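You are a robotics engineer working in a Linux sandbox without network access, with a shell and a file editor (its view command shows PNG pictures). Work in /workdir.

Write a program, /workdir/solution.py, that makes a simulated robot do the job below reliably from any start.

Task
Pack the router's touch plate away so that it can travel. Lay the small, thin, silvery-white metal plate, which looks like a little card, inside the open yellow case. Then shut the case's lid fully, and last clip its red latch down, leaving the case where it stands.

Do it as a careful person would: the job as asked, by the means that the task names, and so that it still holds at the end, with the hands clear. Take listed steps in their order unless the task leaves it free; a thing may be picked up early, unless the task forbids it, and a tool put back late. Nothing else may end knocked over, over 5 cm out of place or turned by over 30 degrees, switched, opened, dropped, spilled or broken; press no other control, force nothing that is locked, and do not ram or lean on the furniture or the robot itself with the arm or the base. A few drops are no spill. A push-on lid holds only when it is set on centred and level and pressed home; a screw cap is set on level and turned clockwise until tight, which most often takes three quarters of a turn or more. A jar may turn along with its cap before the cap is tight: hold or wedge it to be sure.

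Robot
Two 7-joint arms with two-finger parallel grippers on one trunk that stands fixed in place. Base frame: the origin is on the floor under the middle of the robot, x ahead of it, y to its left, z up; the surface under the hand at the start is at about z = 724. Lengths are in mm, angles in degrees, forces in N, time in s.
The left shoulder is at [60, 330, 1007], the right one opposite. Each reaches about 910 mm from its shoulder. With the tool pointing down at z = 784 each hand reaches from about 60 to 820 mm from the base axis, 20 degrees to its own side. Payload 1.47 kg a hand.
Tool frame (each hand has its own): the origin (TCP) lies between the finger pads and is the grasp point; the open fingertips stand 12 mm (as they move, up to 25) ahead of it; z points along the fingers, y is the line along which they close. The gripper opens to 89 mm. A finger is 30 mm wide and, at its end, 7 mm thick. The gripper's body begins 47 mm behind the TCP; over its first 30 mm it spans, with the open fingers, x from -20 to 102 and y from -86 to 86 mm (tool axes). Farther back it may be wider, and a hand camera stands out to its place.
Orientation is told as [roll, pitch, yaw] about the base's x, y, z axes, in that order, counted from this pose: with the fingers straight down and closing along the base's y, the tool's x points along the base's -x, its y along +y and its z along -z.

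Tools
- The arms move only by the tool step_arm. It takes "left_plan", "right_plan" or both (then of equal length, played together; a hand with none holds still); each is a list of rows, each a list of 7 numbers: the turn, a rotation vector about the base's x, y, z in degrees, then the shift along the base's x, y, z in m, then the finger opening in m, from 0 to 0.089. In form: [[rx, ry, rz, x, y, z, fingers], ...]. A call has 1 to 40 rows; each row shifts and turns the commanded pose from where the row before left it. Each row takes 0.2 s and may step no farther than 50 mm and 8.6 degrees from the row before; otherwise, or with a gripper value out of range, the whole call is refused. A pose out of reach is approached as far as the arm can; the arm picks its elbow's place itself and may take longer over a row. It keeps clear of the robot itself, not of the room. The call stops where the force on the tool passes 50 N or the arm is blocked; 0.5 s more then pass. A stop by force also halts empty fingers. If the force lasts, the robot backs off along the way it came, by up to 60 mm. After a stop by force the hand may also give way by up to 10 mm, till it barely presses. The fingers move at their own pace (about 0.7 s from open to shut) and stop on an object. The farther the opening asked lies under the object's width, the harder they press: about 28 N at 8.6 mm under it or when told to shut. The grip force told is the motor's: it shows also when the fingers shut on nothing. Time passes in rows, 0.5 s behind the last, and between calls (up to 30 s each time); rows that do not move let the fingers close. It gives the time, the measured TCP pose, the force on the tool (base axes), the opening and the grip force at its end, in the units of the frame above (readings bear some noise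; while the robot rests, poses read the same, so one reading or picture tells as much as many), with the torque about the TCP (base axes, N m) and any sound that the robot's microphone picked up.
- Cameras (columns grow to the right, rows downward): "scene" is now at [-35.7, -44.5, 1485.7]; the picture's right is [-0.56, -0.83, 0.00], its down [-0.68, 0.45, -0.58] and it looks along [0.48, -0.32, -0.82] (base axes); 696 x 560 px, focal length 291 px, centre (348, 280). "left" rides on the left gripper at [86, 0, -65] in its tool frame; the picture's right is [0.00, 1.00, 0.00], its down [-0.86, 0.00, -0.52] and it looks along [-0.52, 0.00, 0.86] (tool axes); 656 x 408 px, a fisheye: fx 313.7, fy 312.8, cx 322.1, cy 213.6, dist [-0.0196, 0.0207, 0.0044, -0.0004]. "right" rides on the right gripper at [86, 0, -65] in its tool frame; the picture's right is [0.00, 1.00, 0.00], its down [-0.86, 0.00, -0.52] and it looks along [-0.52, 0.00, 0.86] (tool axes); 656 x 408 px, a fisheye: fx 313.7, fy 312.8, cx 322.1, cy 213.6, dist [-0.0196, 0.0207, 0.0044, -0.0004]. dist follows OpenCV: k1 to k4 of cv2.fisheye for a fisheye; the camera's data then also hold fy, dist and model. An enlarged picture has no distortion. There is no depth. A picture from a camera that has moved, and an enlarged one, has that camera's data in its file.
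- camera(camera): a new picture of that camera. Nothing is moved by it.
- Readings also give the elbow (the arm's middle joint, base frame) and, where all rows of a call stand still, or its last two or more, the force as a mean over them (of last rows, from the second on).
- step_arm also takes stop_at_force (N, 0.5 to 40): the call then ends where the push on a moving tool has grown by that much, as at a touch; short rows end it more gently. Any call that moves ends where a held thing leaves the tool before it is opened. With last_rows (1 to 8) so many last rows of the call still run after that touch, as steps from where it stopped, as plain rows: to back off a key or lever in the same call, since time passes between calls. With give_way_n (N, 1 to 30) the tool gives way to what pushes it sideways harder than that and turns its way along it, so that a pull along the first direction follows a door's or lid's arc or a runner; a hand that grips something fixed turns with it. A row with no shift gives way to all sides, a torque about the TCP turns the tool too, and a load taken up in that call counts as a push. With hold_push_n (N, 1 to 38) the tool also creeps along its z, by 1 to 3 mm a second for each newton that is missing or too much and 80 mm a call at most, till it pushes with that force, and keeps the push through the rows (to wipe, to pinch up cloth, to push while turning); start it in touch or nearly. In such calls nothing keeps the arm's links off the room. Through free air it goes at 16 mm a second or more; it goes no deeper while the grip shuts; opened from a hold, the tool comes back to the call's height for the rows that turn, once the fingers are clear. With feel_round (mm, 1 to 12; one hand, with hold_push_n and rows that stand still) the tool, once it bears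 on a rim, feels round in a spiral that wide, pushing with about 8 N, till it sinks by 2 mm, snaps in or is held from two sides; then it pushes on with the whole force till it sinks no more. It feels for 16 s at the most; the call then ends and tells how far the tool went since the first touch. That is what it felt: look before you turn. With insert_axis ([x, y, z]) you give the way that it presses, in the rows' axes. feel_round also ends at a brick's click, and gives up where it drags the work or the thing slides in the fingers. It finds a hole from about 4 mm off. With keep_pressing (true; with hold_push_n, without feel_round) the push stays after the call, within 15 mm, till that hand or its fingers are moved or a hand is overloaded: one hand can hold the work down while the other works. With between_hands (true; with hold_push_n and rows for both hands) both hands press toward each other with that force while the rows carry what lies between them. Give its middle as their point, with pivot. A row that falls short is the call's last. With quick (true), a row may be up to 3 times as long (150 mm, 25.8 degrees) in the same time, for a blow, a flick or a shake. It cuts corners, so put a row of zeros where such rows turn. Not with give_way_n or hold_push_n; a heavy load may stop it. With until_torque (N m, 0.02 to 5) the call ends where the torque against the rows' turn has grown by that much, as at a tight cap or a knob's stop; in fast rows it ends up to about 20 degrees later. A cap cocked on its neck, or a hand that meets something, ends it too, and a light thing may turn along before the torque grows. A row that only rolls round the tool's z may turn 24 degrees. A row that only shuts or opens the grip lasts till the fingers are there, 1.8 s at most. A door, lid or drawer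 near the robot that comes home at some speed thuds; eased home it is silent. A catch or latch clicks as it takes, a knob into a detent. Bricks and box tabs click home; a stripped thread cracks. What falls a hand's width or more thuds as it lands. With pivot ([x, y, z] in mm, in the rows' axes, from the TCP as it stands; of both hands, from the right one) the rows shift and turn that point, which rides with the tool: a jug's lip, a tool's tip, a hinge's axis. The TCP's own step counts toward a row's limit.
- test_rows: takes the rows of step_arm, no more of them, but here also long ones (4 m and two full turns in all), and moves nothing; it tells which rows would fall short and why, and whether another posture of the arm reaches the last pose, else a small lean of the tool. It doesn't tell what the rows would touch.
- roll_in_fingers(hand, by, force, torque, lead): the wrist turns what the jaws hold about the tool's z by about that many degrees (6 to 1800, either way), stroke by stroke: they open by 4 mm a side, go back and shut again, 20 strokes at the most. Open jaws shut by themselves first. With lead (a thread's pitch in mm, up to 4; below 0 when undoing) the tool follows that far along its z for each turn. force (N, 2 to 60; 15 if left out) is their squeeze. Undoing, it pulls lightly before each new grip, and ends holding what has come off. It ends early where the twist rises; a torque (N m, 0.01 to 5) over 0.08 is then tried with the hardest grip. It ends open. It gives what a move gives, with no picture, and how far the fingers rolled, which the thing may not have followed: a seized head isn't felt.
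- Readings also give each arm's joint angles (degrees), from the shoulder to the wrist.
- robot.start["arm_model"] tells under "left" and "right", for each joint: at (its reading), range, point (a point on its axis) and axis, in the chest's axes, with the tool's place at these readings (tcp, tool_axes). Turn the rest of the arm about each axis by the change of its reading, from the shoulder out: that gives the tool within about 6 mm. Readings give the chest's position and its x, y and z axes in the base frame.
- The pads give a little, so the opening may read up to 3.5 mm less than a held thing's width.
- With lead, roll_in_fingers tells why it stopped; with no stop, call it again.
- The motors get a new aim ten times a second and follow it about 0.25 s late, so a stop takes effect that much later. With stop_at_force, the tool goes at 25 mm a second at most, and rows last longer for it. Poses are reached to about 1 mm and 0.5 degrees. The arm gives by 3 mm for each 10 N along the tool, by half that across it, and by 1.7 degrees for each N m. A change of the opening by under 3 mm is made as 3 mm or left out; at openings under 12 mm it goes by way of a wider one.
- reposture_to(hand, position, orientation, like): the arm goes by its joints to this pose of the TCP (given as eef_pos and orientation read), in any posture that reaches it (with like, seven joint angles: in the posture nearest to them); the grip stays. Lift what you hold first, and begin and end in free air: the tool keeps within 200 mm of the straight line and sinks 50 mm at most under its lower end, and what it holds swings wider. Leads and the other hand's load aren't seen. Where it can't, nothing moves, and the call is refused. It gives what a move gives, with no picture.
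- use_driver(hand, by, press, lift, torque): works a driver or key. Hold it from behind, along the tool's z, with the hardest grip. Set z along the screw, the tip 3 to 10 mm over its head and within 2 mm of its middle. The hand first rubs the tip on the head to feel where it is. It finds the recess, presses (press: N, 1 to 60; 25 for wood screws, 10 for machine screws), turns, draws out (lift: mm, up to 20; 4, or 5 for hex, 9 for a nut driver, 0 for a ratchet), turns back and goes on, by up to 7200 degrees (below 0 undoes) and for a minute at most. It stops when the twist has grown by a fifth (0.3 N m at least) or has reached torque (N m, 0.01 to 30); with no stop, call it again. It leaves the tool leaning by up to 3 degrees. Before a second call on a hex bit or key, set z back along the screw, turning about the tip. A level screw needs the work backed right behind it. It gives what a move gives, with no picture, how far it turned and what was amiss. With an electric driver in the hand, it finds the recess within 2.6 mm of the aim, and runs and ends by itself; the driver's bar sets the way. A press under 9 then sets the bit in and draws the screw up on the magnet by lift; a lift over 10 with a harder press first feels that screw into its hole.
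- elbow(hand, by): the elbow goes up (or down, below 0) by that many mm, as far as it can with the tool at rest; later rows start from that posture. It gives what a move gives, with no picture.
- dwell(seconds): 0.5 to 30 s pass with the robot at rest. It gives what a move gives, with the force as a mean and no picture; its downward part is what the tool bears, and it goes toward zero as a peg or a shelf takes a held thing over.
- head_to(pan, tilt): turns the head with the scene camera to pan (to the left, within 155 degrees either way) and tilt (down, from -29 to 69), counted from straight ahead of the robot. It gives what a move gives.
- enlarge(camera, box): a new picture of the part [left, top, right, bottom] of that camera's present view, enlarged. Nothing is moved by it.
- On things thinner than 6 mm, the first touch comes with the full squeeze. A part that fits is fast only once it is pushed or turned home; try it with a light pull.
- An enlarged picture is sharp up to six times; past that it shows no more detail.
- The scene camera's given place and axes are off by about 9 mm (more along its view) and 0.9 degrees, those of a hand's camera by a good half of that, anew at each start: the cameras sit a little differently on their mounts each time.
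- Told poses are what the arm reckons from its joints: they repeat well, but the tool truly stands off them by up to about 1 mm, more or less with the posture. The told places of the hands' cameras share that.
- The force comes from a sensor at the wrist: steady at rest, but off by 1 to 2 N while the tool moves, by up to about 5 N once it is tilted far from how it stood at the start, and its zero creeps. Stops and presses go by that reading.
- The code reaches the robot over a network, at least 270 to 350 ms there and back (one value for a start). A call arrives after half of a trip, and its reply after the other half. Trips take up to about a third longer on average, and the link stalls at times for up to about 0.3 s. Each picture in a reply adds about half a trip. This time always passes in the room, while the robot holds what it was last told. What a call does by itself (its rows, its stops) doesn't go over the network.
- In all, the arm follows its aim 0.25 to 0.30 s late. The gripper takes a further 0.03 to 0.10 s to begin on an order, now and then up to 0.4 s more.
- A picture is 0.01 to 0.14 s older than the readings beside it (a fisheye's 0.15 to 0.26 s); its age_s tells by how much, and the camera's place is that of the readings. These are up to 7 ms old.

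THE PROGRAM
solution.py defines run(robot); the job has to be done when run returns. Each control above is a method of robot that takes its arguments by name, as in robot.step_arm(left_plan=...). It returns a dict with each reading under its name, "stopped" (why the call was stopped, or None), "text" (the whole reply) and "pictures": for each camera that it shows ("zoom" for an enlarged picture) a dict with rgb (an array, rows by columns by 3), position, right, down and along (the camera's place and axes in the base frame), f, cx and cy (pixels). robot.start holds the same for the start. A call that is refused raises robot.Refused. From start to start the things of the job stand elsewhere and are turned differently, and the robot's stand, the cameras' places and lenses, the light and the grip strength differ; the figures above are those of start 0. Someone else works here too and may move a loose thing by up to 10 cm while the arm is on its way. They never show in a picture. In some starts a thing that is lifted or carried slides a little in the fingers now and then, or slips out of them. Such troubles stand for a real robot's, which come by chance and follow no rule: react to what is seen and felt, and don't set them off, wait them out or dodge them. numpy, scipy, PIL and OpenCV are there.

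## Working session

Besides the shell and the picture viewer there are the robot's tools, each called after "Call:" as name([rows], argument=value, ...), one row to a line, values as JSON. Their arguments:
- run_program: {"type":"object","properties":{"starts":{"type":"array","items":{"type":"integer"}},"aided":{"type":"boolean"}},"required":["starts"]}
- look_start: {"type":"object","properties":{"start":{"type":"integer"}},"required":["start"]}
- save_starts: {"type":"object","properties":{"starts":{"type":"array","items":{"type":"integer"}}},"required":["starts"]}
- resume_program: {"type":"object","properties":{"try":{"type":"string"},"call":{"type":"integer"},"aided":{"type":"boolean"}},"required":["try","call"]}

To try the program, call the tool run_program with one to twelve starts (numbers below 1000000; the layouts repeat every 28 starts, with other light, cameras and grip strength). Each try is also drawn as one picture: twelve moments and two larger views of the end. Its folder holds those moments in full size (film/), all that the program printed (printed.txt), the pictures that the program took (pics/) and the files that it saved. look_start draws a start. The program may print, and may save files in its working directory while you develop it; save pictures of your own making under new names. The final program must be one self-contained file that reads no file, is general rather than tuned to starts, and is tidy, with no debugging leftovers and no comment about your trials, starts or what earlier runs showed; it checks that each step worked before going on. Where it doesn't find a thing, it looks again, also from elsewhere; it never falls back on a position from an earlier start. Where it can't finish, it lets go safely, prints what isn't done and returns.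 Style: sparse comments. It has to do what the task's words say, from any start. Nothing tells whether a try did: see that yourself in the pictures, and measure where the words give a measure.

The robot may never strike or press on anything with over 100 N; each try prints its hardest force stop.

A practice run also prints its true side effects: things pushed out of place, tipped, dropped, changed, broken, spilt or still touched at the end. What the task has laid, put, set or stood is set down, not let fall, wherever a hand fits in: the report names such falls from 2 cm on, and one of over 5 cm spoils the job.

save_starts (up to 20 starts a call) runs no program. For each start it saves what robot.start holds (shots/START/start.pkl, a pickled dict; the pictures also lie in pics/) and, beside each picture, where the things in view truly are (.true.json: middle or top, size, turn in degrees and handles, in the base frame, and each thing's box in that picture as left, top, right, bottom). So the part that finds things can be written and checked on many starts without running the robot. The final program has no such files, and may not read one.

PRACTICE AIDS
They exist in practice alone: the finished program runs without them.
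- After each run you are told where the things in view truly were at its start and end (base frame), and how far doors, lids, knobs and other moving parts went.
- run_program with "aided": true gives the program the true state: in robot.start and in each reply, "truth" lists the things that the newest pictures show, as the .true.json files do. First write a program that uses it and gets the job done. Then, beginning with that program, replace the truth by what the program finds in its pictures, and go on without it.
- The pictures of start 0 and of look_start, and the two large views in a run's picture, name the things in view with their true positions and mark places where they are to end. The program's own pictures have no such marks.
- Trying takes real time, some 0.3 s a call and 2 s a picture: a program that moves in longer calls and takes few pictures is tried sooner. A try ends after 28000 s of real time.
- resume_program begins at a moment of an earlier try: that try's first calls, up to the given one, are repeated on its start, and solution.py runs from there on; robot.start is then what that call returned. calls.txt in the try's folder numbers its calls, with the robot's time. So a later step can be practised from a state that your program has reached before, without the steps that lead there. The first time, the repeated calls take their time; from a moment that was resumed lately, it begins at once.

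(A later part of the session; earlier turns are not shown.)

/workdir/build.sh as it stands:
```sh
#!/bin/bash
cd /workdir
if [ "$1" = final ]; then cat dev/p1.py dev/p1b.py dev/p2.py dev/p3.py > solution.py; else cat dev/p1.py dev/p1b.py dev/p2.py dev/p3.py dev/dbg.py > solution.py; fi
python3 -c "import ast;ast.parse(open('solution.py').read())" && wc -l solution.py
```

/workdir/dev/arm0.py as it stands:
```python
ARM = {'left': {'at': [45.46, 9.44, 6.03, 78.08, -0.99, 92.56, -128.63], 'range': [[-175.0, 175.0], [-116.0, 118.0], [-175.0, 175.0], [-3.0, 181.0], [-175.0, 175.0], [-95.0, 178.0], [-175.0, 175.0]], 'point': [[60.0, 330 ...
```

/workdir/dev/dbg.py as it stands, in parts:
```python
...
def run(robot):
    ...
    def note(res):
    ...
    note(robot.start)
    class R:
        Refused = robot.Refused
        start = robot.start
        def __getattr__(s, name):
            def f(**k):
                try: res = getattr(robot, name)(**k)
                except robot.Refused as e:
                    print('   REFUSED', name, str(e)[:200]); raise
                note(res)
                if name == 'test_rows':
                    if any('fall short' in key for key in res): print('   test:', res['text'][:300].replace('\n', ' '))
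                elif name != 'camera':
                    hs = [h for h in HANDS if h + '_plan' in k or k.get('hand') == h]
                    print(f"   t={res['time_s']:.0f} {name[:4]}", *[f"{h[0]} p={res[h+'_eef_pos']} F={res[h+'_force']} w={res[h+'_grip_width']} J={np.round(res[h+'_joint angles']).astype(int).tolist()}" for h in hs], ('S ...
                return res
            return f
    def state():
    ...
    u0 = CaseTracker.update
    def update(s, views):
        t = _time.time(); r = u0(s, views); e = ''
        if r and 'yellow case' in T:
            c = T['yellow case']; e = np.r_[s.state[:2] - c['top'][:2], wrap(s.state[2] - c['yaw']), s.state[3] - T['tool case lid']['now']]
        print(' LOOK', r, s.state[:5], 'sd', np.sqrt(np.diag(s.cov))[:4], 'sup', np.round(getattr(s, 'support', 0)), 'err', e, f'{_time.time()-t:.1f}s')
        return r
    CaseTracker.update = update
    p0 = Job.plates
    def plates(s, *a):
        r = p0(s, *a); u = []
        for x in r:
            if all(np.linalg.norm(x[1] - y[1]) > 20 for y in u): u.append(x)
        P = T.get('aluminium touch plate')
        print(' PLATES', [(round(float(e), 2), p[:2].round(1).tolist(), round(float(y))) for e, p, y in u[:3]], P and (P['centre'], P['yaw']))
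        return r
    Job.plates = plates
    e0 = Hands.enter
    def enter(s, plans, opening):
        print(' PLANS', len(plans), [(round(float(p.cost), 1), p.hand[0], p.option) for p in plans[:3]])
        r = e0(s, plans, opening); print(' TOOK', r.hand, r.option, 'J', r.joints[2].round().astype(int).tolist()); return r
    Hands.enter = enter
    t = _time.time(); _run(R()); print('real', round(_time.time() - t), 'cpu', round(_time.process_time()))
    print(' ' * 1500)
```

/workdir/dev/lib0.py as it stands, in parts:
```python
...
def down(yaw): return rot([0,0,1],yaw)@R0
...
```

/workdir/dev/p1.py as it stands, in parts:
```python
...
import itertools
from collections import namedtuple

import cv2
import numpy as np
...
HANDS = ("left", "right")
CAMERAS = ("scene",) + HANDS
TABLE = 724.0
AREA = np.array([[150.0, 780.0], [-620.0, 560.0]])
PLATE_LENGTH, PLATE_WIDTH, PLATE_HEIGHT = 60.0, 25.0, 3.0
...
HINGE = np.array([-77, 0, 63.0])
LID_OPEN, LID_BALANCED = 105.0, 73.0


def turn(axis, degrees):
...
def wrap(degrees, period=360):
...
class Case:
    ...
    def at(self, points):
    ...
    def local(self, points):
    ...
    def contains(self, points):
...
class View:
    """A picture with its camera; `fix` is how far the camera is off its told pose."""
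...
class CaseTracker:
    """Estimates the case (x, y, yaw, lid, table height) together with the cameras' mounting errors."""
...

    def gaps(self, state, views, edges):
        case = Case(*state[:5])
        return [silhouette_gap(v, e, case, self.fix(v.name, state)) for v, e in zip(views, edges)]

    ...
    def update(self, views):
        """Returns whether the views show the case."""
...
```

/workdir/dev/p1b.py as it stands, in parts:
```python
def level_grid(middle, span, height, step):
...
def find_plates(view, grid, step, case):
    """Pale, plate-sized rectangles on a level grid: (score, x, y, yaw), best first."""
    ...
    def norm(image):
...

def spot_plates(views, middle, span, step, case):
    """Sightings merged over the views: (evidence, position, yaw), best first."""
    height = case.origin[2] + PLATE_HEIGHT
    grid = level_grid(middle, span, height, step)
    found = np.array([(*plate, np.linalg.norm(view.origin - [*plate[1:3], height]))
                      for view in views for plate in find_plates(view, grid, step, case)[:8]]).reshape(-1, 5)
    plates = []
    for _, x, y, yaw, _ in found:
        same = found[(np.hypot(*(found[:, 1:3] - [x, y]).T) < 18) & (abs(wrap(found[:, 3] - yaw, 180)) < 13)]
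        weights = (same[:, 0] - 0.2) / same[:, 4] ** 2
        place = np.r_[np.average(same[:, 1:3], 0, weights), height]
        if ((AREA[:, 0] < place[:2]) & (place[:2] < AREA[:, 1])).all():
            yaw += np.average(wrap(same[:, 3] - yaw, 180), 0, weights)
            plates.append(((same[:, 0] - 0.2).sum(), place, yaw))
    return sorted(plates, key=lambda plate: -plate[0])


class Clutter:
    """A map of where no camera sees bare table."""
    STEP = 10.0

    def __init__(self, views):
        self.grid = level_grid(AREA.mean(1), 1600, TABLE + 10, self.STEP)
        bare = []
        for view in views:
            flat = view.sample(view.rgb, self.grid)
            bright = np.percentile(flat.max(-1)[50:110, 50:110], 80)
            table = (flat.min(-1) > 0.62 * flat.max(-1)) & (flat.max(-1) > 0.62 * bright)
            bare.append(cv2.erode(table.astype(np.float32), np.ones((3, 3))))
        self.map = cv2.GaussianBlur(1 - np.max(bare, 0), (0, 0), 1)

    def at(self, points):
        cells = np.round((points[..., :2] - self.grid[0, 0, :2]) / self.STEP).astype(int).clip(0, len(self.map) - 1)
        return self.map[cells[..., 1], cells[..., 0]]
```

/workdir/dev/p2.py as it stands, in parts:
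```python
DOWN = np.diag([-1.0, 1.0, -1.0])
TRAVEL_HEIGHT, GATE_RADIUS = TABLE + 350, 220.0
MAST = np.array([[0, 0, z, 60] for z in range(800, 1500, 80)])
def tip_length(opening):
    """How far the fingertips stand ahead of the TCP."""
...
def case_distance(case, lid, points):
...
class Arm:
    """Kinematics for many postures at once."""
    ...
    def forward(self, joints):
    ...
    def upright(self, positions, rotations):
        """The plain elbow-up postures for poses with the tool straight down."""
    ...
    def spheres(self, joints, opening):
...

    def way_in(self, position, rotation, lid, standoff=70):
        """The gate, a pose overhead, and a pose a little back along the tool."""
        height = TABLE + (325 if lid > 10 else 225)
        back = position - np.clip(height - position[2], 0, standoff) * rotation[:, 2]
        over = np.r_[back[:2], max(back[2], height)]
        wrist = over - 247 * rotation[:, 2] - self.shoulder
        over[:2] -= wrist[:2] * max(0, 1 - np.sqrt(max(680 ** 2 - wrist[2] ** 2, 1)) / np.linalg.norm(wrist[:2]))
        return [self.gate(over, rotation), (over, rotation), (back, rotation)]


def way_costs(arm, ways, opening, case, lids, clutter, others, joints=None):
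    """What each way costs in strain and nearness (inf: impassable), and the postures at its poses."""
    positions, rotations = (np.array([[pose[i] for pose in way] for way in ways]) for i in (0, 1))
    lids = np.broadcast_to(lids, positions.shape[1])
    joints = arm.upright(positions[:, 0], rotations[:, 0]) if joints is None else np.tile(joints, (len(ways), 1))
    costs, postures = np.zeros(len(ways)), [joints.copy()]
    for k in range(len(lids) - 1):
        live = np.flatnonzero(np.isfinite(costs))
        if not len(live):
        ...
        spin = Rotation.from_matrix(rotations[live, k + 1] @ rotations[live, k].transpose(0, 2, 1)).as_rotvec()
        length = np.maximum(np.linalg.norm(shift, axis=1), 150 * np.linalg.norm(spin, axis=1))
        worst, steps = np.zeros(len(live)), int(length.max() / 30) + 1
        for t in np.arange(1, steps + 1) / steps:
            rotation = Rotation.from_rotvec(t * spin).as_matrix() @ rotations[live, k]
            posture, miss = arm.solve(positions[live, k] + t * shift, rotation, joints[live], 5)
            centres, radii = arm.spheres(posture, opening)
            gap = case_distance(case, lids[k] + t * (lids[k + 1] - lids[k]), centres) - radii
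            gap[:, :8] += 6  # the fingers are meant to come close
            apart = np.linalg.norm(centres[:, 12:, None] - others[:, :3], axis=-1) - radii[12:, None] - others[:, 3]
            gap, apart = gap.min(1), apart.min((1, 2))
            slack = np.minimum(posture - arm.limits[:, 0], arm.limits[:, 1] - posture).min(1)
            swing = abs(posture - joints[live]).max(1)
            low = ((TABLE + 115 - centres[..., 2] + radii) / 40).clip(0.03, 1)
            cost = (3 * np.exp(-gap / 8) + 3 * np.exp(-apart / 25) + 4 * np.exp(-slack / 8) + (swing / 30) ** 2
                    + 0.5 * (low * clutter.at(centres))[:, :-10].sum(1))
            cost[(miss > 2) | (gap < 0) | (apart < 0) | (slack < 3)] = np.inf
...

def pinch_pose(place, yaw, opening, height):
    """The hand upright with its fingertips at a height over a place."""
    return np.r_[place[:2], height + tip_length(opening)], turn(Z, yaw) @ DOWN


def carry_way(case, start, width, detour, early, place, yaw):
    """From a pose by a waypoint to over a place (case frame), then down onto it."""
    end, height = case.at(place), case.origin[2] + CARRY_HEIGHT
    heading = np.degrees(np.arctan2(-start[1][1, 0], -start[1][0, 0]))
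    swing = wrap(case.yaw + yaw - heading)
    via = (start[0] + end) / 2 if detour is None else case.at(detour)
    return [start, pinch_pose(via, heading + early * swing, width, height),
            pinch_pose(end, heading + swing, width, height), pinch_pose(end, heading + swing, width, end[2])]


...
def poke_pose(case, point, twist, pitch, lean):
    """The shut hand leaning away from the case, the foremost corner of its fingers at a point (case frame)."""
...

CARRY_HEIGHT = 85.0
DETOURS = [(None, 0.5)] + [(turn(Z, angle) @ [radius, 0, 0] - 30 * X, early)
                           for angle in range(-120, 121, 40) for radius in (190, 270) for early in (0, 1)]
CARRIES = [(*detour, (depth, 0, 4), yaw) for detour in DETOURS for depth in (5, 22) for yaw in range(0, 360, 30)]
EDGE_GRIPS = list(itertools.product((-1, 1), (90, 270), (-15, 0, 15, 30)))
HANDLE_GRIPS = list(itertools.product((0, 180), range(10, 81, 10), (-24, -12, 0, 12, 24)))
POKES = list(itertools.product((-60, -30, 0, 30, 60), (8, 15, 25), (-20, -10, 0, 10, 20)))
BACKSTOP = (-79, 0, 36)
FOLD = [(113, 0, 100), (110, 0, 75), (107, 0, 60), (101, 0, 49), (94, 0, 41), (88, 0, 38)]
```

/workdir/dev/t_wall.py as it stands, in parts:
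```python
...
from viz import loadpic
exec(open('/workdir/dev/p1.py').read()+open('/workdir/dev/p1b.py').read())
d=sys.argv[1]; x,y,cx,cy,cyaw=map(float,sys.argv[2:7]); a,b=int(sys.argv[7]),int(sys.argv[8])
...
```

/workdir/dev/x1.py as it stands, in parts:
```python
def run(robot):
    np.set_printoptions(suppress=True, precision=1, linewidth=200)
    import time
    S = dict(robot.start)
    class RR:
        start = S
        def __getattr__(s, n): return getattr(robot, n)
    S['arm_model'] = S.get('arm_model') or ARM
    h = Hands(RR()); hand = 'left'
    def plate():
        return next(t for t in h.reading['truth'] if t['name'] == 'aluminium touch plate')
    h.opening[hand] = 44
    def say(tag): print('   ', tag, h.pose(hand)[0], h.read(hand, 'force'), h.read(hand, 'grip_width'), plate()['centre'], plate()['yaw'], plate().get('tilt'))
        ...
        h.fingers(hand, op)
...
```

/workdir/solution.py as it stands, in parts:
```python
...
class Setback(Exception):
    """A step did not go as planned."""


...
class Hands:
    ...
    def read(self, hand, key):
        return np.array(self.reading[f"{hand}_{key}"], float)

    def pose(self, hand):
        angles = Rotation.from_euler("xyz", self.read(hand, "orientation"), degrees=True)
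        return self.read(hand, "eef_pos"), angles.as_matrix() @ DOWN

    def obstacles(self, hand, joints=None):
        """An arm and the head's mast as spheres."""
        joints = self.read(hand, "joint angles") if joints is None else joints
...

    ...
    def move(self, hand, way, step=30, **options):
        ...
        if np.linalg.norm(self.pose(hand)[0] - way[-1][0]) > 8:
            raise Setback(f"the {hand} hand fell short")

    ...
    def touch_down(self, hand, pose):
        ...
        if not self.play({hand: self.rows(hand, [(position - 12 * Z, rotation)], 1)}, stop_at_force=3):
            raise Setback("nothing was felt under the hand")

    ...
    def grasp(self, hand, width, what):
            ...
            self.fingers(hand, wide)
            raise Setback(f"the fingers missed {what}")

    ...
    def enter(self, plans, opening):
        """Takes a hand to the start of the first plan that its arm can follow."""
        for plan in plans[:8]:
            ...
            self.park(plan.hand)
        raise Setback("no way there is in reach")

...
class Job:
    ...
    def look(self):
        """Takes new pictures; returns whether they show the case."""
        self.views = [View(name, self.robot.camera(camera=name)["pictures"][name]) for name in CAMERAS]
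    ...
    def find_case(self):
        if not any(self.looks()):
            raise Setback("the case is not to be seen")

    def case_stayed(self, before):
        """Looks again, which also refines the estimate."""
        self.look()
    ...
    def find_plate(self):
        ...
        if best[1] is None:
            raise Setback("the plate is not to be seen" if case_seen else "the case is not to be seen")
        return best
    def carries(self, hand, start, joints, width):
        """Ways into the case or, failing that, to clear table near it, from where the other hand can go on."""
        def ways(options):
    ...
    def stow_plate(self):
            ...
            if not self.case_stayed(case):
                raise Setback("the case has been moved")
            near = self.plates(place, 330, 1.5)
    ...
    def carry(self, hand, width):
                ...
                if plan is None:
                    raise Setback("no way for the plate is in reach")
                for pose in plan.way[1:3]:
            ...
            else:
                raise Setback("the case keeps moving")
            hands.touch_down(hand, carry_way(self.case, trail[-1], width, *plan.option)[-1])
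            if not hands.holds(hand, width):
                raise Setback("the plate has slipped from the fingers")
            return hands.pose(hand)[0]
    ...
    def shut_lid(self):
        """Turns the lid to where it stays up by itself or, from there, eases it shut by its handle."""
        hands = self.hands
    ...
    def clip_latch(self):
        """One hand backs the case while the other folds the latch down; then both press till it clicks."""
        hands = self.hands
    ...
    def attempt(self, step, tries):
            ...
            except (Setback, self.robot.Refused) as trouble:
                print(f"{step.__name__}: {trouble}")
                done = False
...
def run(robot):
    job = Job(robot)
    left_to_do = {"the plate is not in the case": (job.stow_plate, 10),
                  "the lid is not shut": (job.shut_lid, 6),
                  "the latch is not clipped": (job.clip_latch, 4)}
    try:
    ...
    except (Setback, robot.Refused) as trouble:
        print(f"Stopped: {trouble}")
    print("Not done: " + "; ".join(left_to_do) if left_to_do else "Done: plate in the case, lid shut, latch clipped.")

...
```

```bash
cd /workdir; python3 - <<'EOF'
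s=open('dev/p1b.py').read()
a=s.index('def spot_plates'); b=s.index('class Clutter')
s=s[:a]+'''def sight_plates(views, middle, span, step, case):
    """Rows of (evidence, x, y, yaw, distance from the camera)."""
    grid = level_grid(middle, span, case.origin[2] + PLATE_HEIGHT, step)
    return [(score - 0.2, x, y, yaw, np.linalg.norm(view.origin - [x, y, TABLE]))
            for view in views for score, x, y, yaw in find_plates(view, grid, step, case)[:8]]


def merge_sightings(sightings, case):
    """One plate for each sighting, with the evidence of all that agree with it; best first."""
    found, plates = np.array(sightings), []
    for _, x, y, yaw, _ in sightings:
        same = found[(np.hypot(*(found[:, 1:3] - [x, y]).T) < 18) & (abs(wrap(found[:, 3] - yaw, 180)) < 13)]
        weights = same[:, 0] / same[:, 4] ** 2
        place = np.r_[np.average(same[:, 1:3], 0, weights), case.origin[2]]
        if ((AREA[:, 0] < place[:2]) & (place[:2] < AREA[:, 1])).all():
            yaw += np.average(wrap(same[:, 3] - yaw, 180), 0, weights)
            plates.append(Plate(same[:, 0].sum(), place + CASE_FLOOR * case.contains(place) * Z, yaw))
    return sorted(plates, key=lambda plate: -plate.evidence)


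'''+s[b:]
open('dev/p1b.py','w').write(s)

s=open('dev/p1.py').read()
s=s.replace('''LID_OPEN, LID_BALANCED = 105.0, 73.0
''','''CASE_FLOOR = 4.0
LID_OPEN, LID_BALANCED = 105.0, 73.0

Plate = namedtuple("Plate", "evidence place yaw")
Plan = namedtuple("Plan", "cost hand option way joints")
''')
open('dev/p1.py','w').write(s)

s=open('dev/p2.py').read()
s=s.replace('def way_costs(arm, ways, opening, case, lids, clutter, others, joints=None):','def way_costs(arm, ways, opening, case, lids, clutter, others, joints, nearness):')
s=s.replace("gap[:, :8] += 6  # the fingers are meant to come close","gap[:, :8] += nearness  # how much closer the fingers may come")
s=s.replace("(depth, 0, 4)","(depth, 0, CASE_FLOOR)")
s=s.replace('''BACKSTOP = ''','''DRAGS = list(itertools.product([(along, across, PLATE_HEIGHT) for along in (0, -16, 16) for across in (0, -11, 11)],
                               range(0, 360, 30)))
RETREATS = list(itertools.product((70, 35, 0), [0 * X] + [turn(Z, angle) @ (140 * X) for angle in range(0, 360, 45)]))
BACKSTOP = ''')
open('dev/p2.py','w').write(s)
EOF
cat > dev/p3.py <<'EOF'


class Setback(Exception):
    """A step did not go as planned."""


def other(hand):
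    return HANDS[hand == "left"]


def cheapest(plans):
    return sorted(plans, key=lambda plan: plan.cost)


class Hands:
    """Moves the arms; each goes out from its parking place through a gate and comes back through one."""

    def __init__(self, robot):
        self.robot, self.reading = robot, robot.start
        self.arms = {hand: Arm(robot.start, hand) for hand in HANDS}
        self.opening = dict.fromkeys(HANDS, 89.0)
        self.out, self.clicked = [], False

    def read(self, hand, key):
        return np.array(self.reading[f"{hand}_{key}"], float)

    def pose(self, hand):
        angles = Rotation.from_euler("xyz", self.read(hand, "orientation"), degrees=True)
        return self.read(hand, "eef_pos"), angles.as_matrix() @ DOWN

    def obstacles(self, hand, joints=None):
        """An arm and the head's mast as spheres."""
        joints = self.read(hand, "joint angles") if joints is None else joints
        centres, radii = self.arms[hand].spheres(joints[None], 0)
        return np.vstack([np.c_[centres[0], radii][12:], MAST])

    def row(self, hand, shift=(0, 0, 0), spin=(0, 0, 0)):
        return np.r_[spin, np.divide(shift, 1000), self.opening[hand] / 1000].tolist()

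    def rows(self, hand, way, step):
        rows, (position, rotation) = [], self.pose(hand)
        for goal, aim in way:
            spin = Rotation.from_matrix(aim @ rotation.T).as_rotvec(degrees=True)
            count = int(max(np.linalg.norm(goal - position), 5 * np.linalg.norm(spin)) / step) + 1
            rows += count * [self.row(hand, (goal - position) / count, spin / count)]
            position, rotation = goal, aim
        return rows

    def play(self, plans, **options):
        """Returns why the rows were stopped, if they were."""
        for first in range(0, max(map(len, plans.values())), 40):
            self.reading = self.robot.step_arm(**{hand + "_plan": rows[first:first + 40] for hand, rows in plans.items()},
                                               **options)
            self.clicked |= "click" in str(self.reading.get("heard"))
            if self.reading["stopped"]:
                return self.reading["stopped"]
        return None

    def move(self, hand, way, step=30, **options):
        stopped = self.play({hand: self.rows(hand, way, step)}, **options)
        if stopped:
            raise Setback(stopped)
        if np.linalg.norm(self.pose(hand)[0] - way[-1][0]) > 8:
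            raise Setback(f"the {hand} hand fell short")

    def creep(self, hand, way):
        self.move(hand, way, 5, stop_at_force=7)

    def touch_down(self, hand, pose, early=7):
        """Lowers the hand till it touches, which should be at the pose or at most `early` mm over it."""
        position, rotation = pose
        if not any(self.play({hand: self.rows(hand, [(position + height * Z, rotation)], step)}, stop_at_force=force)
                   for height, step, force in ((7, 5, 6), (-12, 1, 3))):
            raise Setback("nothing was felt under the hand")
        if self.pose(hand)[0][2] > position[2] + early:
            raise Setback("the hand did not get down")

    def fingers(self, hand, opening):
        self.opening[hand] = opening
        self.play({hand: 2 * [self.row(hand)]})

    def holds(self, hand, width):
        return -4 < self.read(hand, "grip_width") - width < 3.5

    def grasp(self, hand, width, what, rise=0.0):
        """Shuts the fingers slowly; the hand rises by that share of what their tips come forward."""
        rows, wide = [], self.opening[hand]
        for opening in np.linspace(wide, width - 12, 9)[1:]:
            growth = tip_length(max(opening, width)) - tip_length(max(self.opening[hand], width))
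            self.opening[hand] = opening
            rows.append(self.row(hand, rise * growth * Z))
        if self.play({hand: rows}) or not self.holds(hand, width):
            self.fingers(hand, wide)
            raise Setback(f"the fingers missed {what}")

    def swing(self, hand, pose):
        joints = self.arms[hand].upright(pose[0][None], pose[1][None])[0]
        angles = Rotation.from_matrix(pose[1] @ DOWN).as_euler("xyz", degrees=True)
        try:
            self.reading = self.robot.reposture_to(hand=hand, position=pose[0].tolist(),
                                                   orientation=angles.tolist(), like=joints.tolist())
        except self.robot.Refused as refusal:
            raise Setback(refusal) from refusal
        if self.reading["stopped"]:
            raise Setback(self.reading["stopped"])

    def in_reach(self, hand, way):
        reply = self.robot.test_rows(**{hand + "_plan": self.rows(hand, way, 200)[:40]})
        return not any("fall short" in key for key in reply)

    def go_out(self, hand, gate):
        self.out.append(hand)
        self.swing(hand, gate)

    def park(self, hand):
        arm = self.arms[hand]
        place = arm.shoulder * [1, 1, 0] + turn(Z, 45 * arm.side) @ [GATE_RADIUS, 0, TRAVEL_HEIGHT]
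        self.swing(hand, (place, turn(Z, -60 * arm.side) @ DOWN))
        self.out = [h for h in self.out if h != hand]
        if self.opening[hand] < 89:
            self.fingers(hand, 89)

    def enter(self, plans, opening):
        """Takes a hand to the start of the first plan that its arm can follow."""
        for plan in plans[:8]:
            with suppress(Setback):
                self.go_out(plan.hand, plan.way[0])
                if self.in_reach(plan.hand, plan.way[1:]):
                    break
            self.park(plan.hand)
        else:
            raise Setback("no way there is in reach")
        self.opening[plan.hand] = opening
        self.move(plan.hand, plan.way[1:3])
        return plan


class Job:
    def __init__(self, robot):
        self.robot, self.hands, self.tracker = robot, Hands(robot), CaseTracker()
        self.views, self.clutter, self.case_seen = [], None, False
        self.last_seen, self.doubts, self.retakes = [], [], 0

    @property
    def case(self):
        return self.tracker.case

    def look(self):
        self.views = [View(name, self.robot.camera(camera=name)["pictures"][name]) for name in CAMERAS]
        self.case_seen = self.tracker.update(self.views)

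    def looks(self, spots=()):
        """Looks from the parking places, then from over one spot after another; yields the views that are new."""
        self.look()
        views = self.views
        self.clutter = Clutter(views)
        yield views
        for spot, twist in itertools.product([*spots, *LOOKOUTS], (0, 110, -110)):
            hand = HANDS[int(spot[1] < 0)]
            arm = self.hands.arms[hand]
            pose = arm.lookout(spot, twist)
            if not self.case_seen:
                self.robot.head_to(pan=float(np.degrees(np.arctan2(spot[1], spot[0]))), tilt=58)
            with suppress(Setback):
                self.hands.go_out(hand, arm.gate(*pose))
                self.hands.move(hand, [pose])
            self.look()
            self.withdraw()
            views = views + [self.views[CAMERAS.index(hand)]]
            self.clutter = Clutter(views)
            yield views[-1:]

    def find_case(self):
        if not any(self.case_seen for _ in self.looks()):
            raise Setback("the case is not to be seen")

    def case_moved(self, before):
        """Looks again, which also refines the estimate."""
        self.look()
        return (np.linalg.norm(self.case.origin - before.origin) > 12
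                or abs(self.case.yaw - before.yaw) > 6 or abs(self.case.lid - before.lid) > 8)

    def check_case(self, before):
        if self.case_moved(before):
            raise Setback("the case has been moved")

    def plans(self, hands, options, build, opening, lids=None, joints=None, others=None, nearness=0):
        found = []
        for hand in hands:
            arm = self.hands.arms[hand]
            ways = [build(arm, *option) for option in options]
            costs, postures = way_costs(arm, ways, opening, self.case, self.case.lid if lids is None else lids,
                                        self.clutter, self.hands.obstacles(other(hand), others), joints, nearness)
            found += [Plan(costs[i], hand, options[i], ways[i], postures[i]) for i in np.flatnonzero(np.isfinite(costs))]
        return cheapest(found)

    def retreat(self, hand):
        """Backs out along the tool, goes up, round the lid if need be, and parks."""
        hands, lid = self.hands, self.case.lid if self.case else LID_OPEN
        position, rotation = hands.pose(hand)

        def build(arm, standoff, aside):
            back = arm.way_in(position, rotation, lid, standoff)[2]
            gate, over, via = arm.way_in(back[0] + aside, rotation, lid, 0)
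            return [(position, rotation), back, via, over, gate]

        plans = self.plans([hand], RETREATS, build, hands.opening[hand], joints=hands.read(hand, "joint angles"),
                           nearness=6) if self.case else []
        plans = cheapest(plan._replace(cost=plan.cost - plan.option[0] / 10 + 2 * any(plan.option[1])) for plan in plans)
        way = plans[0].way if plans else build(hands.arms[hand], *RETREATS[0])
        if hands.play({hand: hands.rows(hand, way[1:2], 15)}):
            raise Setback(f"the {hand} hand is caught")
        hands.move(hand, way[2:])
        hands.park(hand)

    def withdraw(self):
        for hand in 3 * self.hands.out[::-1]:
            with suppress(Setback):
                if hand in self.hands.out:
                    self.retreat(hand)
        if self.hands.out:
            raise Setback("a hand cannot be drawn back")

    def plates_near(self, place, span):
        return merge_sightings(sight_plates(self.views, place, span, 1.5, self.case), self.case)

    def find_plate(self):
        def belief(plate):
            return (plate.evidence + 0.1 * any(np.linalg.norm(plate.place - p) < 110 for p in self.last_seen)
                    - 0.2 * sum(np.linalg.norm(plate.place - p) < 20 for p in self.doubts))

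        sightings, best = [], None
        for views in self.looks(self.last_seen + ([self.case.origin] if self.case else [])):
            if self.case:
                sightings += sight_plates(views, AREA.mean(1), 1200, 2.0, self.case)
                best = max(merge_sightings(sightings, self.case), key=belief, default=None)
                if best and belief(best) > 0.36:
                    break
        if best is None:
            raise Setback("the plate is not to be seen" if self.case else "the case is not to be seen")
        return best

    def close_in(self, hand, plate, pose_at):
        """Comes down on the plate, checking on the way that nothing has moved; `pose_at` gives the pose that touches."""
        case = self.case
        for height, trust in ((45, 1), (12, 0.5)):
            self.check_case(case)
            near = self.plates_near(plate.place, 300)
            same = [p for p in near if p.evidence > 0.08 and np.linalg.norm(p.place - plate.place) < 15
                    and abs(wrap(p.yaw - plate.yaw, 180)) < 15]
            if same:
                plate = Plate(plate.evidence + same[0].evidence, plate.place + trust * (same[0].place - plate.place),
                              plate.yaw + trust * wrap(same[0].yaw - plate.yaw, 180))
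            elif plate.evidence < 0.4 or (near and near[0].evidence > 0.3):
                self.doubts.append(plate.place)
                raise Setback("the plate is not where it was seen")
            position, rotation = pose_at(plate)
            self.hands.creep(hand, [(position + height * Z, rotation)])
        self.hands.touch_down(hand, pose_at(plate))

    def carries(self, hand, start, joints, width):
        """Ways into the case or, failing that, to clear table near it, from where the other hand can go on."""
        def ways(options):
            return self.plans([hand], options, lambda arm, *option: carry_way(self.case, start, width, *option),
                              width + RELEASE, joints=joints)

        direct = ways(CARRIES)
        if direct:
            return direct
        spots = [np.array([x, y, self.case.origin[2]]) for x in (330, 390, 450) for y in range(-180, 181, 60)]
        spots = [spot for spot in spots if self.clutter.at(level_grid(spot, 100, 0, 10)).max() < 0.2
                 and case_distance(self.case, self.case.lid, spot + 100 * Z) > 100
                 and np.linalg.norm((spot - start[0])[:2]) > 80]
        relays = [(None, 0.5, self.case.local(spot), yaw) for spot in spots for yaw in range(0, 360, 45)]
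        return cheapest(plan._replace(cost=100 + plan.cost + np.linalg.norm(plan.option[2]) / 30)
                        for plan in (ways(relays) if relays else []))

    def picks(self, plate, width, opening, turns):
        def build(arm, twist):
            grip = pinch_pose(plate.place, plate.yaw + twist, opening)
            return arm.way_in(*grip, self.case.lid, 110) + [grip]

        picks = []
        for pick in self.plans(HANDS, [(twist,) for twist in turns], build, opening):
            lifted = pinch_pose(np.r_[plate.place[:2], CARRY_HEIGHT], plate.yaw + pick.option[0], width)
            onward = self.carries(pick.hand, lifted, pick.joints[2], width)
            picks += [pick._replace(cost=pick.cost + plan.cost) for plan in onward[:1]]
        return cheapest(picks)

    def drag(self, plate):
        """Slides a plate that cannot be pinched to where it can, under the shut fingertips."""
        case, inside = self.case, self.case.contains(plate.place)
        outline = plate.place + 30 * Z + OUTLINE @ turn(Z, plate.yaw).T

        def room(shift):
            return case_distance(case, case.lid, outline + shift).min()

        def pose_at(plate, offset, twist):
            return pinch_pose(plate.place + turn(Z, plate.yaw) @ offset, plate.yaw + twist, 0)

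        if inside:
            shifts = [case.at([depth, 0, CASE_FLOOR]) - plate.place for depth in (12, 25, 0)]
        else:
            shifts = [turn(Z, angle) @ (length * X) for length in (45, 80) for angle in range(0, 360, 30)]
            shifts = [shift for shift in shifts if min(room(t * shift) for t in (0.2, 0.5, 1)) > min(room(0), 5) - 1]
            shifts.sort(key=lambda shift: 150 * self.clutter.at(outline + shift).mean() - min(room(shift), 70))
        for shift in shifts:
            def build(arm, *option):
                position, rotation = pose_at(plate, *option)
                return arm.way_in(position, rotation, case.lid, 110) + [(position, rotation), (position + shift, rotation)]

            if self.picks(plate._replace(place=plate.place + shift), *PINCHES[0]):
                plans = self.plans(HANDS, DRAGS, build, 0)
                if plans:
                    break
        else:
            raise Setback("the plate is out of reach")
        plan = self.hands.enter(cheapest(p._replace(cost=p.cost + np.hypot(*p.option[0][:2]) / 20) for p in plans), 0)
        self.close_in(plan.hand, plate, lambda plate: pose_at(plate, *plan.option))
        self.last_seen = [plate.place + shift]
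        count = int(np.linalg.norm(shift) / 3) + 1
        self.hands.play({plan.hand: 3 * [self.hands.row(plan.hand)] + count * [self.hands.row(plan.hand, shift / count)]},
                        hold_push_n=4)

    def stow_plate(self):
        """A plate that has fallen into the case is taken up again and laid down properly."""
        hands, plate = self.hands, self.find_plate()
        if self.case.contains(plate.place):
            self.retakes += 1
            if self.retakes > 6:
                return True
        for width, opening, turns in PINCHES:
            picks = self.picks(plate, width, opening, turns)
            if picks:
                break
        else:
            self.drag(plate)
            return False
        pick = hands.enter(picks, opening)
        self.close_in(pick.hand, plate, lambda plate: pinch_pose(plate.place, plate.yaw + pick.option[0], opening))
        self.doubts.append(plate.place)
        hands.grasp(pick.hand, width, "the plate", 0.7)
        self.doubts = []
        self.carry(pick.hand, width)
        hands.play({pick.hand: 8 * [hands.row(pick.hand, 14 * Z)]})
        self.look()
        return any(p.evidence > 0.1 and self.case.contains(p.place) for p in self.plates_near(self.case.origin, 240))

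    def carry(self, hand, width):
        """Takes the held plate away and lays it down. If that fails, it is put back."""
        hands, home = self.hands, self.hands.pose(hand)
        trail = [(np.r_[home[0][:2], CARRY_HEIGHT + tip_length(width)], home[1])]
        try:
            hands.move(hand, trail, 10)
            self.look()
            for _ in range(3):
                case = self.case
                plans = self.carries(hand, hands.pose(hand), hands.read(hand, "joint angles"), width)
                plan = next((plan for plan in plans[:12] if hands.in_reach(hand, plan.way[1:])), None)
                if plan is None:
                    raise Setback("no way for the plate is in reach")
                for pose in plan.way[1:3]:
                    hands.move(hand, [pose], 20)
                    trail.append(pose)
                if not self.case_moved(case):
                    break
            else:
                raise Setback("the case keeps moving")
            hands.touch_down(hand, carry_way(self.case, trail[-1], width, *plan.option)[-1], 18)
            if not hands.holds(hand, width):
                raise Setback("the plate has slipped from the fingers")
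        except Setback:
            if hands.holds(hand, width):
                position, rotation = hands.pose(hand)
                hands.move(hand, [(np.r_[position[:2], trail[0][0][2]], rotation)] + trail[::-1], 20)
                hands.touch_down(hand, home, 18)
            raise
        finally:
            hands.fingers(hand, width + RELEASE)
            self.last_seen = [np.r_[hands.pose(hand)[0][:2], TABLE]]

    def shut_lid(self):
        """Turns the lid to where it stays up by itself or, from there, eases it shut by its handle."""
        hands = self.hands
        self.find_case()
        case = self.case
        if case.lid < 3:
            return True
        edge, handle = (edge_pose, EDGE_GRIPS, 35.0), (handle_pose, HANDLE_GRIPS, 14.0)
        stages = [(edge, LID_BALANCED), (handle, LID_BALANCED)] if case.lid > 85 else [(handle, 0), (edge, 40)]
        for (grip, options, width), goal in stages:
            arc = np.linspace(case.lid, goal, 4).tolist()

            def build(arm, *option):
                poses = [grip(case, lid, *option) for lid in arc]
                return arm.way_in(*poses[0], arc[0]) + poses + arm.way_in(*poses[-1], goal)[::-1]

            plans = self.plans(HANDS, options, build, width + 28, 3 * arc[:1] + arc + 3 * arc[-1:], nearness=6)
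            if plans:
                break
        plan = hands.enter(plans, width + 28)
        self.check_case(case)
        case = self.case
        hands.creep(plan.hand, [grip(case, case.lid, *plan.option)])
        hands.grasp(plan.hand, width, "the lid")
        try:
            angles = np.r_[np.arange(case.lid - 2, goal + 6, -2.5), goal + np.array([5, 3.5, 2.5, 1.8, 1.2, 0.6, 0, -0.5])]
            hands.move(plan.hand, [grip(case, lid, *plan.option) for lid in angles], 20)
            self.tracker.expect_lid(goal)
        finally:
            hands.fingers(plan.hand, width + 28)
        return False

    def clip_latch(self):
        """One hand backs the case while the other folds the latch down; then both press till it clicks."""
        hands = self.hands
        self.find_case()
        case = self.case
        if case.lid > 3:
            return self.shut_lid()

        def pokes(hand, points, others=None):
            def build(arm, *option):
                poses = [poke_pose(self.case, point, *option) for point in points]
                return arm.way_in(*poses[0], 0) + poses + arm.way_in(*poses[-1], 0)[:0:-1]

            return cheapest(plan._replace(cost=plan.cost + abs(plan.option[0]) / 30)
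                            for plan in self.plans([hand], POKES, build, 0, 0, others=others, nearness=6))

        backs = [back._replace(cost=back.cost + push.cost) for hand in HANDS for back in pokes(hand, [BACKSTOP])[:24:2]
                 for push in pokes(other(hand), FOLD[::2] + FOLD[-1:], back.joints[3])[:1]]
        back = hands.enter(cheapest(backs), 0)
        self.check_case(case)
        hands.creep(back.hand, [poke_pose(self.case, BACKSTOP, *back.option)])
        push = hands.enter(pokes(other(back.hand), FOLD[::2] + FOLD[-1:]), 0)
        self.check_case(case)
        hands.clicked = False
        fold = [poke_pose(self.case, point, *push.option) for point in FOLD]
        hands.creep(push.hand, fold[:1])
        hands.move(push.hand, fold[1:], 4)
        return self.squeeze(back.hand, push.hand)

    def squeeze(self, back, push):
        hands, along = self.hands, self.case.axes[:, 0]

        def close(distance, rows):
            return hands.play({hand: rows * [hands.row(hand, sign * distance / rows * along)] + [hands.row(hand)]
                               for hand, sign in ((back, 1), (push, -1))})

        start = {hand: hands.read(hand, "force") for hand in HANDS}
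        travel = 0.0
        try:
            while not hands.clicked and travel < 40:
                force = max(np.linalg.norm(hands.read(hand, "force") - start[hand]) for hand in HANDS)
                if force > 45:
                    break
                travel += 1.2
                if close(1.2, 1):
                    break
        finally:
            close(-travel - 6, 10)
        return hands.clicked

    def attempt(self, step, tries):
        for _ in range(tries):
            try:
                done = step()
            except (Setback, self.robot.Refused) as trouble:
                print(f"{step.__name__}: {trouble}")
                done = False
            self.withdraw()
            if done:
                return True
        return False


def run(robot):
    job = Job(robot)
    left_to_do = {"the plate is not in the case": (job.stow_plate, 14),
                  "the lid is not shut": (job.shut_lid, 8),
                  "the latch is not clipped": (job.clip_latch, 5)}
    try:
        job.tracker.update([View(name, robot.start["pictures"][name]) for name in CAMERAS])
        try:
            for hand in HANDS:
                job.hands.park(hand)
        except Setback:
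            for hand in HANDS[::-1]:
                job.hands.park(hand)
        for name, (step, tries) in list(left_to_do.items()):
            if not job.attempt(step, tries):
                break
            del left_to_do[name]
    except (Setback, robot.Refused) as trouble:
        print(f"Stopped: {trouble}")
    print("Not done: " + "; ".join(left_to_do) if left_to_do else "Done: plate in the case, lid shut, latch clipped.")
EOF
python3 - <<'EOF'
s=open('/workdir/dev/p1.py').read()
s=s.replace('from collections import namedtuple\n','from collections import namedtuple\nfrom contextlib import suppress\n')
s=s.replace('''    def gaps(self, state''','''    def expect_lid(self, lid):
        self.state[3] = lid
        self.cov[3, 3] += 4
        self.case = Case(*self.state[:5])

    def gaps(self, state''')
open('/workdir/dev/p1.py','w').write(s)
s=open('/workdir/dev/p2.py').read()
s=s.replace('''    def way_in(self''','''    def lookout(self, spot, twist):
        """A pose high over a spot, or as near to it as is easy."""
        x, y, _ = spot - self.shoulder
        bearing = np.degrees(np.arctan2(y, x))
        place = self.shoulder * [1, 1, 0] + turn(Z, bearing) @ [np.clip(np.hypot(x, y), 250, 560), 0, TRAVEL_HEIGHT]
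        return place, turn(Z, bearing + 180 + twist) @ DOWN

    def way_in(self''')
s=s.replace('''def pinch_pose(place, yaw, opening, height):
    """The hand upright with its fingertips at a height over a place."""
    return np.r_[place[:2], height + tip_length(opening)], turn(Z, yaw) @ DOWN
''','''def pinch_pose(place, yaw, opening):
    """The hand upright with its fingertips at a place."""
    return place + tip_length(opening) * Z, turn(Z, yaw) @ DOWN
''')
s=s.replace('''    end, height = case.at(place), case.origin[2] + CARRY_HEIGHT
''','''    end = case.at(place)
''')
s=s.replace('''    return [start, pinch_pose(via, heading + early * swing, width, height),
            pinch_pose(end, heading + swing, width, height), pinch_pose(end, heading + swing, width, end[2])]
''','''    return [start, pinch_pose(np.r_[via[:2], CARRY_HEIGHT], heading + early * swing, width),
            pinch_pose(np.r_[end[:2], CARRY_HEIGHT], heading + swing, width), pinch_pose(end, heading + swing, width)]
''')
s=s.replace('''CARRY_HEIGHT = 85.0
''','''LOOKOUTS = [np.array([430, y, TABLE]) for y in (130, -130)]
OUTLINE = np.array([(x * PLATE_LENGTH / 2, y * PLATE_WIDTH / 2, 0) for x in (-1, 0, 1) for y in (-1, 1)])
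PINCHES = [(PLATE_WIDTH, 44, (0, 180)), (PLATE_LENGTH, 76, (90, 270))]  # width, opening, turns of the hand
CARRY_HEIGHT, RELEASE = TABLE + 85, 11.0
''')
open('/workdir/dev/p2.py','w').write(s)
d=open('/workdir/dev/dbg.py').read()
a=d.index('    p0 = Job.plates'); b=d.index('    e0 = Hands.enter')
d=d[:a]+'''    global merge_sightings
    p0 = merge_sightings
    def merge_sightings(*a):
        r = p0(*a); u = []
        for x in r:
            if all(np.linalg.norm(x[1] - y[1]) > 20 for y in u): u.append(x)
        P = T.get('aluminium touch plate')
        print(' PLATES', [(round(float(e), 2), p[:2].round(1).tolist(), round(float(y))) for e, p, y in u[:3]], P and (P['centre'], P['yaw'], P.get('tilt')))
        return r
'''+d[b:]
d=d.replace('''        start = robot.start
''','''        start = S
''').replace('''    class R:''','''    S = dict(robot.start)
    if 'arm_model' not in S: S['arm_model'] = ARM
    if any(c not in S.get('pictures', {}) for c in CAMERAS):
        S['pictures'] = {}
        for c in CAMERAS:
            r = robot.camera(camera=c); note(r); S['pictures'][c] = r['pictures'][c]
    class R:''')
open('/workdir/dev/dbg.py','w').write(d)
b=open('/workdir/build.sh').read().replace('dev/p3.py dev/dbg.py','dev/p3.py dev/arm0.py dev/dbg.py')
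open('/workdir/build.sh','w').write(b)
EOF
./build.sh; head -c 700 runs/017_start0/printed.txt; echo; python3 -m pyflakes solution.py 2>&1 | head
```

```text
1063 solution.py
['stopped', 'text', 'time_s', 'left_eef_pos', 'left_orientation', 'left_force', 'left_ft_torque', 'left_grip_width', 'left_grasp_force', 'left_joint angles', 'left_elbow', 'right_eef_pos', 'right_orientation', 'right_force', 'right_ft_torque', 'right_grip_width', 'right_grasp_force', 'right_joint angles', 'right_elbow', "left joints allow a turn about the tool's z of", 'chest position', 'chest axes', 'head pan, tilt', 'truth', 'pictures', 'arm_model']
raise0
    touch [391.8 -34.6 748.2] [ 0.   0.  38.7] [0.  0.  0.5] 39.9 0.3 [392.0, -34.0, 725.0] 38.0 0 stopped in row 12 (left hand):
    shut [391.9 -34.6 749. ] [ 0.   0.  38.7] [ 0.1 -0.3  2.5] 24.8 27.3 [392.0, -35.0, 726.0] 39.0 0 None
python3.13: No module named pyflakes
```

Call:
resume_program(try="runs/019_start2", call=33, aided=true)

```text
start 2: the program ran to its end; ended at 520 s after 182 calls; force stops 0; side effects: touch plate was dropped, not set down; aluminium touch plate was let fall 7 cm into its place; picture: runs/020_start2/film.png
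truly, at the start (base frame, mm): aluminium touch plate middle [355.0, 206.0, 725.0], turned 63.0 degrees; yellow case top [311.0, 42.0, 728.0], turned 122.0 degrees; tool case lid middle [379.0, -67.0, 853.0], turned to 105.0 degrees (shut 0.0, open 105.0); red case latch middle [383.0, -73.0, 956.0], turned to 80.0 degrees (shut 0.0, open 80.0); orange-ringed surfacing router bit middle [495.0, 160.0, 755.0], turned 180.0 degrees; green-ringed dovetail router bit middle [495.0, 190.0, 757.0], turned 180.0 degrees; blue-ringed ball router bit middle [495.0, 220.0, 760.0], turned 180.0 degrees; yellow-ringed vee router bit middle [495.0, 250.0, 759.0], turned 180.0 degrees; red-ringed straight router bit middle [495.0, 280.0, 761.0], turned 180.0 degrees; stick battery middle [565.0, 165.0, 770.0], turned -90.0 degrees; yellow tool case middle [309.0, 45.0, 755.0], turned 122.0 degrees; beech bit block middle [495.0, 220.0, 739.0], turned 180.0 degrees; program dial middle [536.0, 374.0, 788.0], turned to 0.0 degrees (shut 0.0, open 180.0)
truly, at the end (base frame, mm): tool case lid middle [310.0, 44.0, 820.0], turned to -0.0 degrees (shut 0.0, open 105.0); red case latch middle [266.0, 114.0, 778.0], turned to -0.0 degrees (shut 0.0, open 80.0); Z minus button middle [520.0, 500.0, 782.0], slid to -0.0 (shut 0.0, open 3.0); Probe button middle [520.0, 458.0, 782.0], slid to -0.0 (shut 0.0, open 3.0); Reset button middle [520.0, 422.0, 782.0], slid to -0.0 (shut 0.0, open 3.0); Y minus button middle [520.0, 565.0, 782.0], slid to -0.0 (shut 0.0, open 3.0); extractor switch middle [288.0, -595.0, 665.0], slid to -0.0 (shut 0.0, open 30.0); Park button middle [548.0, 458.0, 782.0], slid to -0.0 (shut 0.0, open 3.0); program dial middle [536.0, 374.0, 788.0], turned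 to 0.0 degrees (shut 0.0, open 180.0); X plus button middle [548.0, 536.0, 782.0], slid to -0.0 (shut 0.0, open 3.0); Hold button middle [548.0, 422.0, 782.0], slid to -0.0 (shut 0.0, open 3.0)
truly, parts that move: tool case lid turns from 0 (shut) to 105 (open) degrees: 105 at the start, -0 to 105 on the way, -0 at the end; red case latch turns from 0 (shut) to 80 (open) degrees: 80 at the start, -0 to 80 on the way, -0 at the end; program dial turns from 0 (shut) to 180 (open) degrees: 0 at the start, 0 to 0 on the way, 0 at the end; Z minus button slides from 0 (shut) to 3 (open) mm: -0 at the start, -0 to -0 on the way, -0 at the end; Probe button slides from 0 (shut) to 3 (open) mm: -0 at the start, -0 to -0 on the way, -0 at the end; Reset button slides from 0 (shut) to 3 (open) mm: -0 at the start, -0 to -0 on the way, -0 at the end; Y minus button slides from 0 (shut) to 3 (open) mm: -0 at the start, -0 to -0 on the way, -0 at the end; Park button slides from 0 (shut) to 3 (open) mm: -0 at the start, -0 to -0 on the way, -0 at the end
, -17, 167, 38, 30, 123] r p=[372.0, -45.5, 772.4] F=[-0.4, 0.3, 0.2] w=0.0 J=[38, 24, -7, 121, 32, 60, 71]   
   t=502 step l p=[268.5, 163.9, 843.0] F=[-0.8, -0.1, -0.1] w=0.0 J=[40, -27, -17, 165, 19, 46, 135]   
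   t=504 step l p=[231.7, 192.4, 1073.4] F=[0.0, -0.1, -0.2] w=0.0 J=[35, -51, 2, 139, 2, 92, 160]   
   t=507 repo l p=[215.3, 486.0, 1073.9] F=[-0.1, -0.3, 0.1] w=0.0 J=[-45, -51, 0, 139, 0, 92, 75]   
   t=509 step l p=[215.6, 485.7, 1073.9] F=[-0.1, -0.3, 0.1] w=88.8 J=[-45, -51, 0, 139, 0, 92, 75]   
   t=511 step r p=[405.6, -59.3, 831.9] F=[-0.8, 0.4, -0.3] w=0.0 J=[35, 21, -9, 114, 28, 70, 73]   
   t=515 step r p=[232.8, -193.6, 1073.8] F=[-0.2, 0.2, 0.0] w=0.0 J=[36, -51, 2, 139, 1, 92, 99]   
   t=518 repo r p=[215.2, -486.2, 1073.9] F=[0.1, 0.0, -0.2] w=0.0 J=[-45, -51, 0, 139, 0, 92, 75]   
   t=520 step r p=[215.5, -486.0, 1074.0] F=[-0.1, 0.0, -0.1] w=88.8 J=[-45, -51, 0, 139, 0, 92, 75]   
Done: plate in the case, lid shut, latch clipped.
real 1012 cpu 129
```

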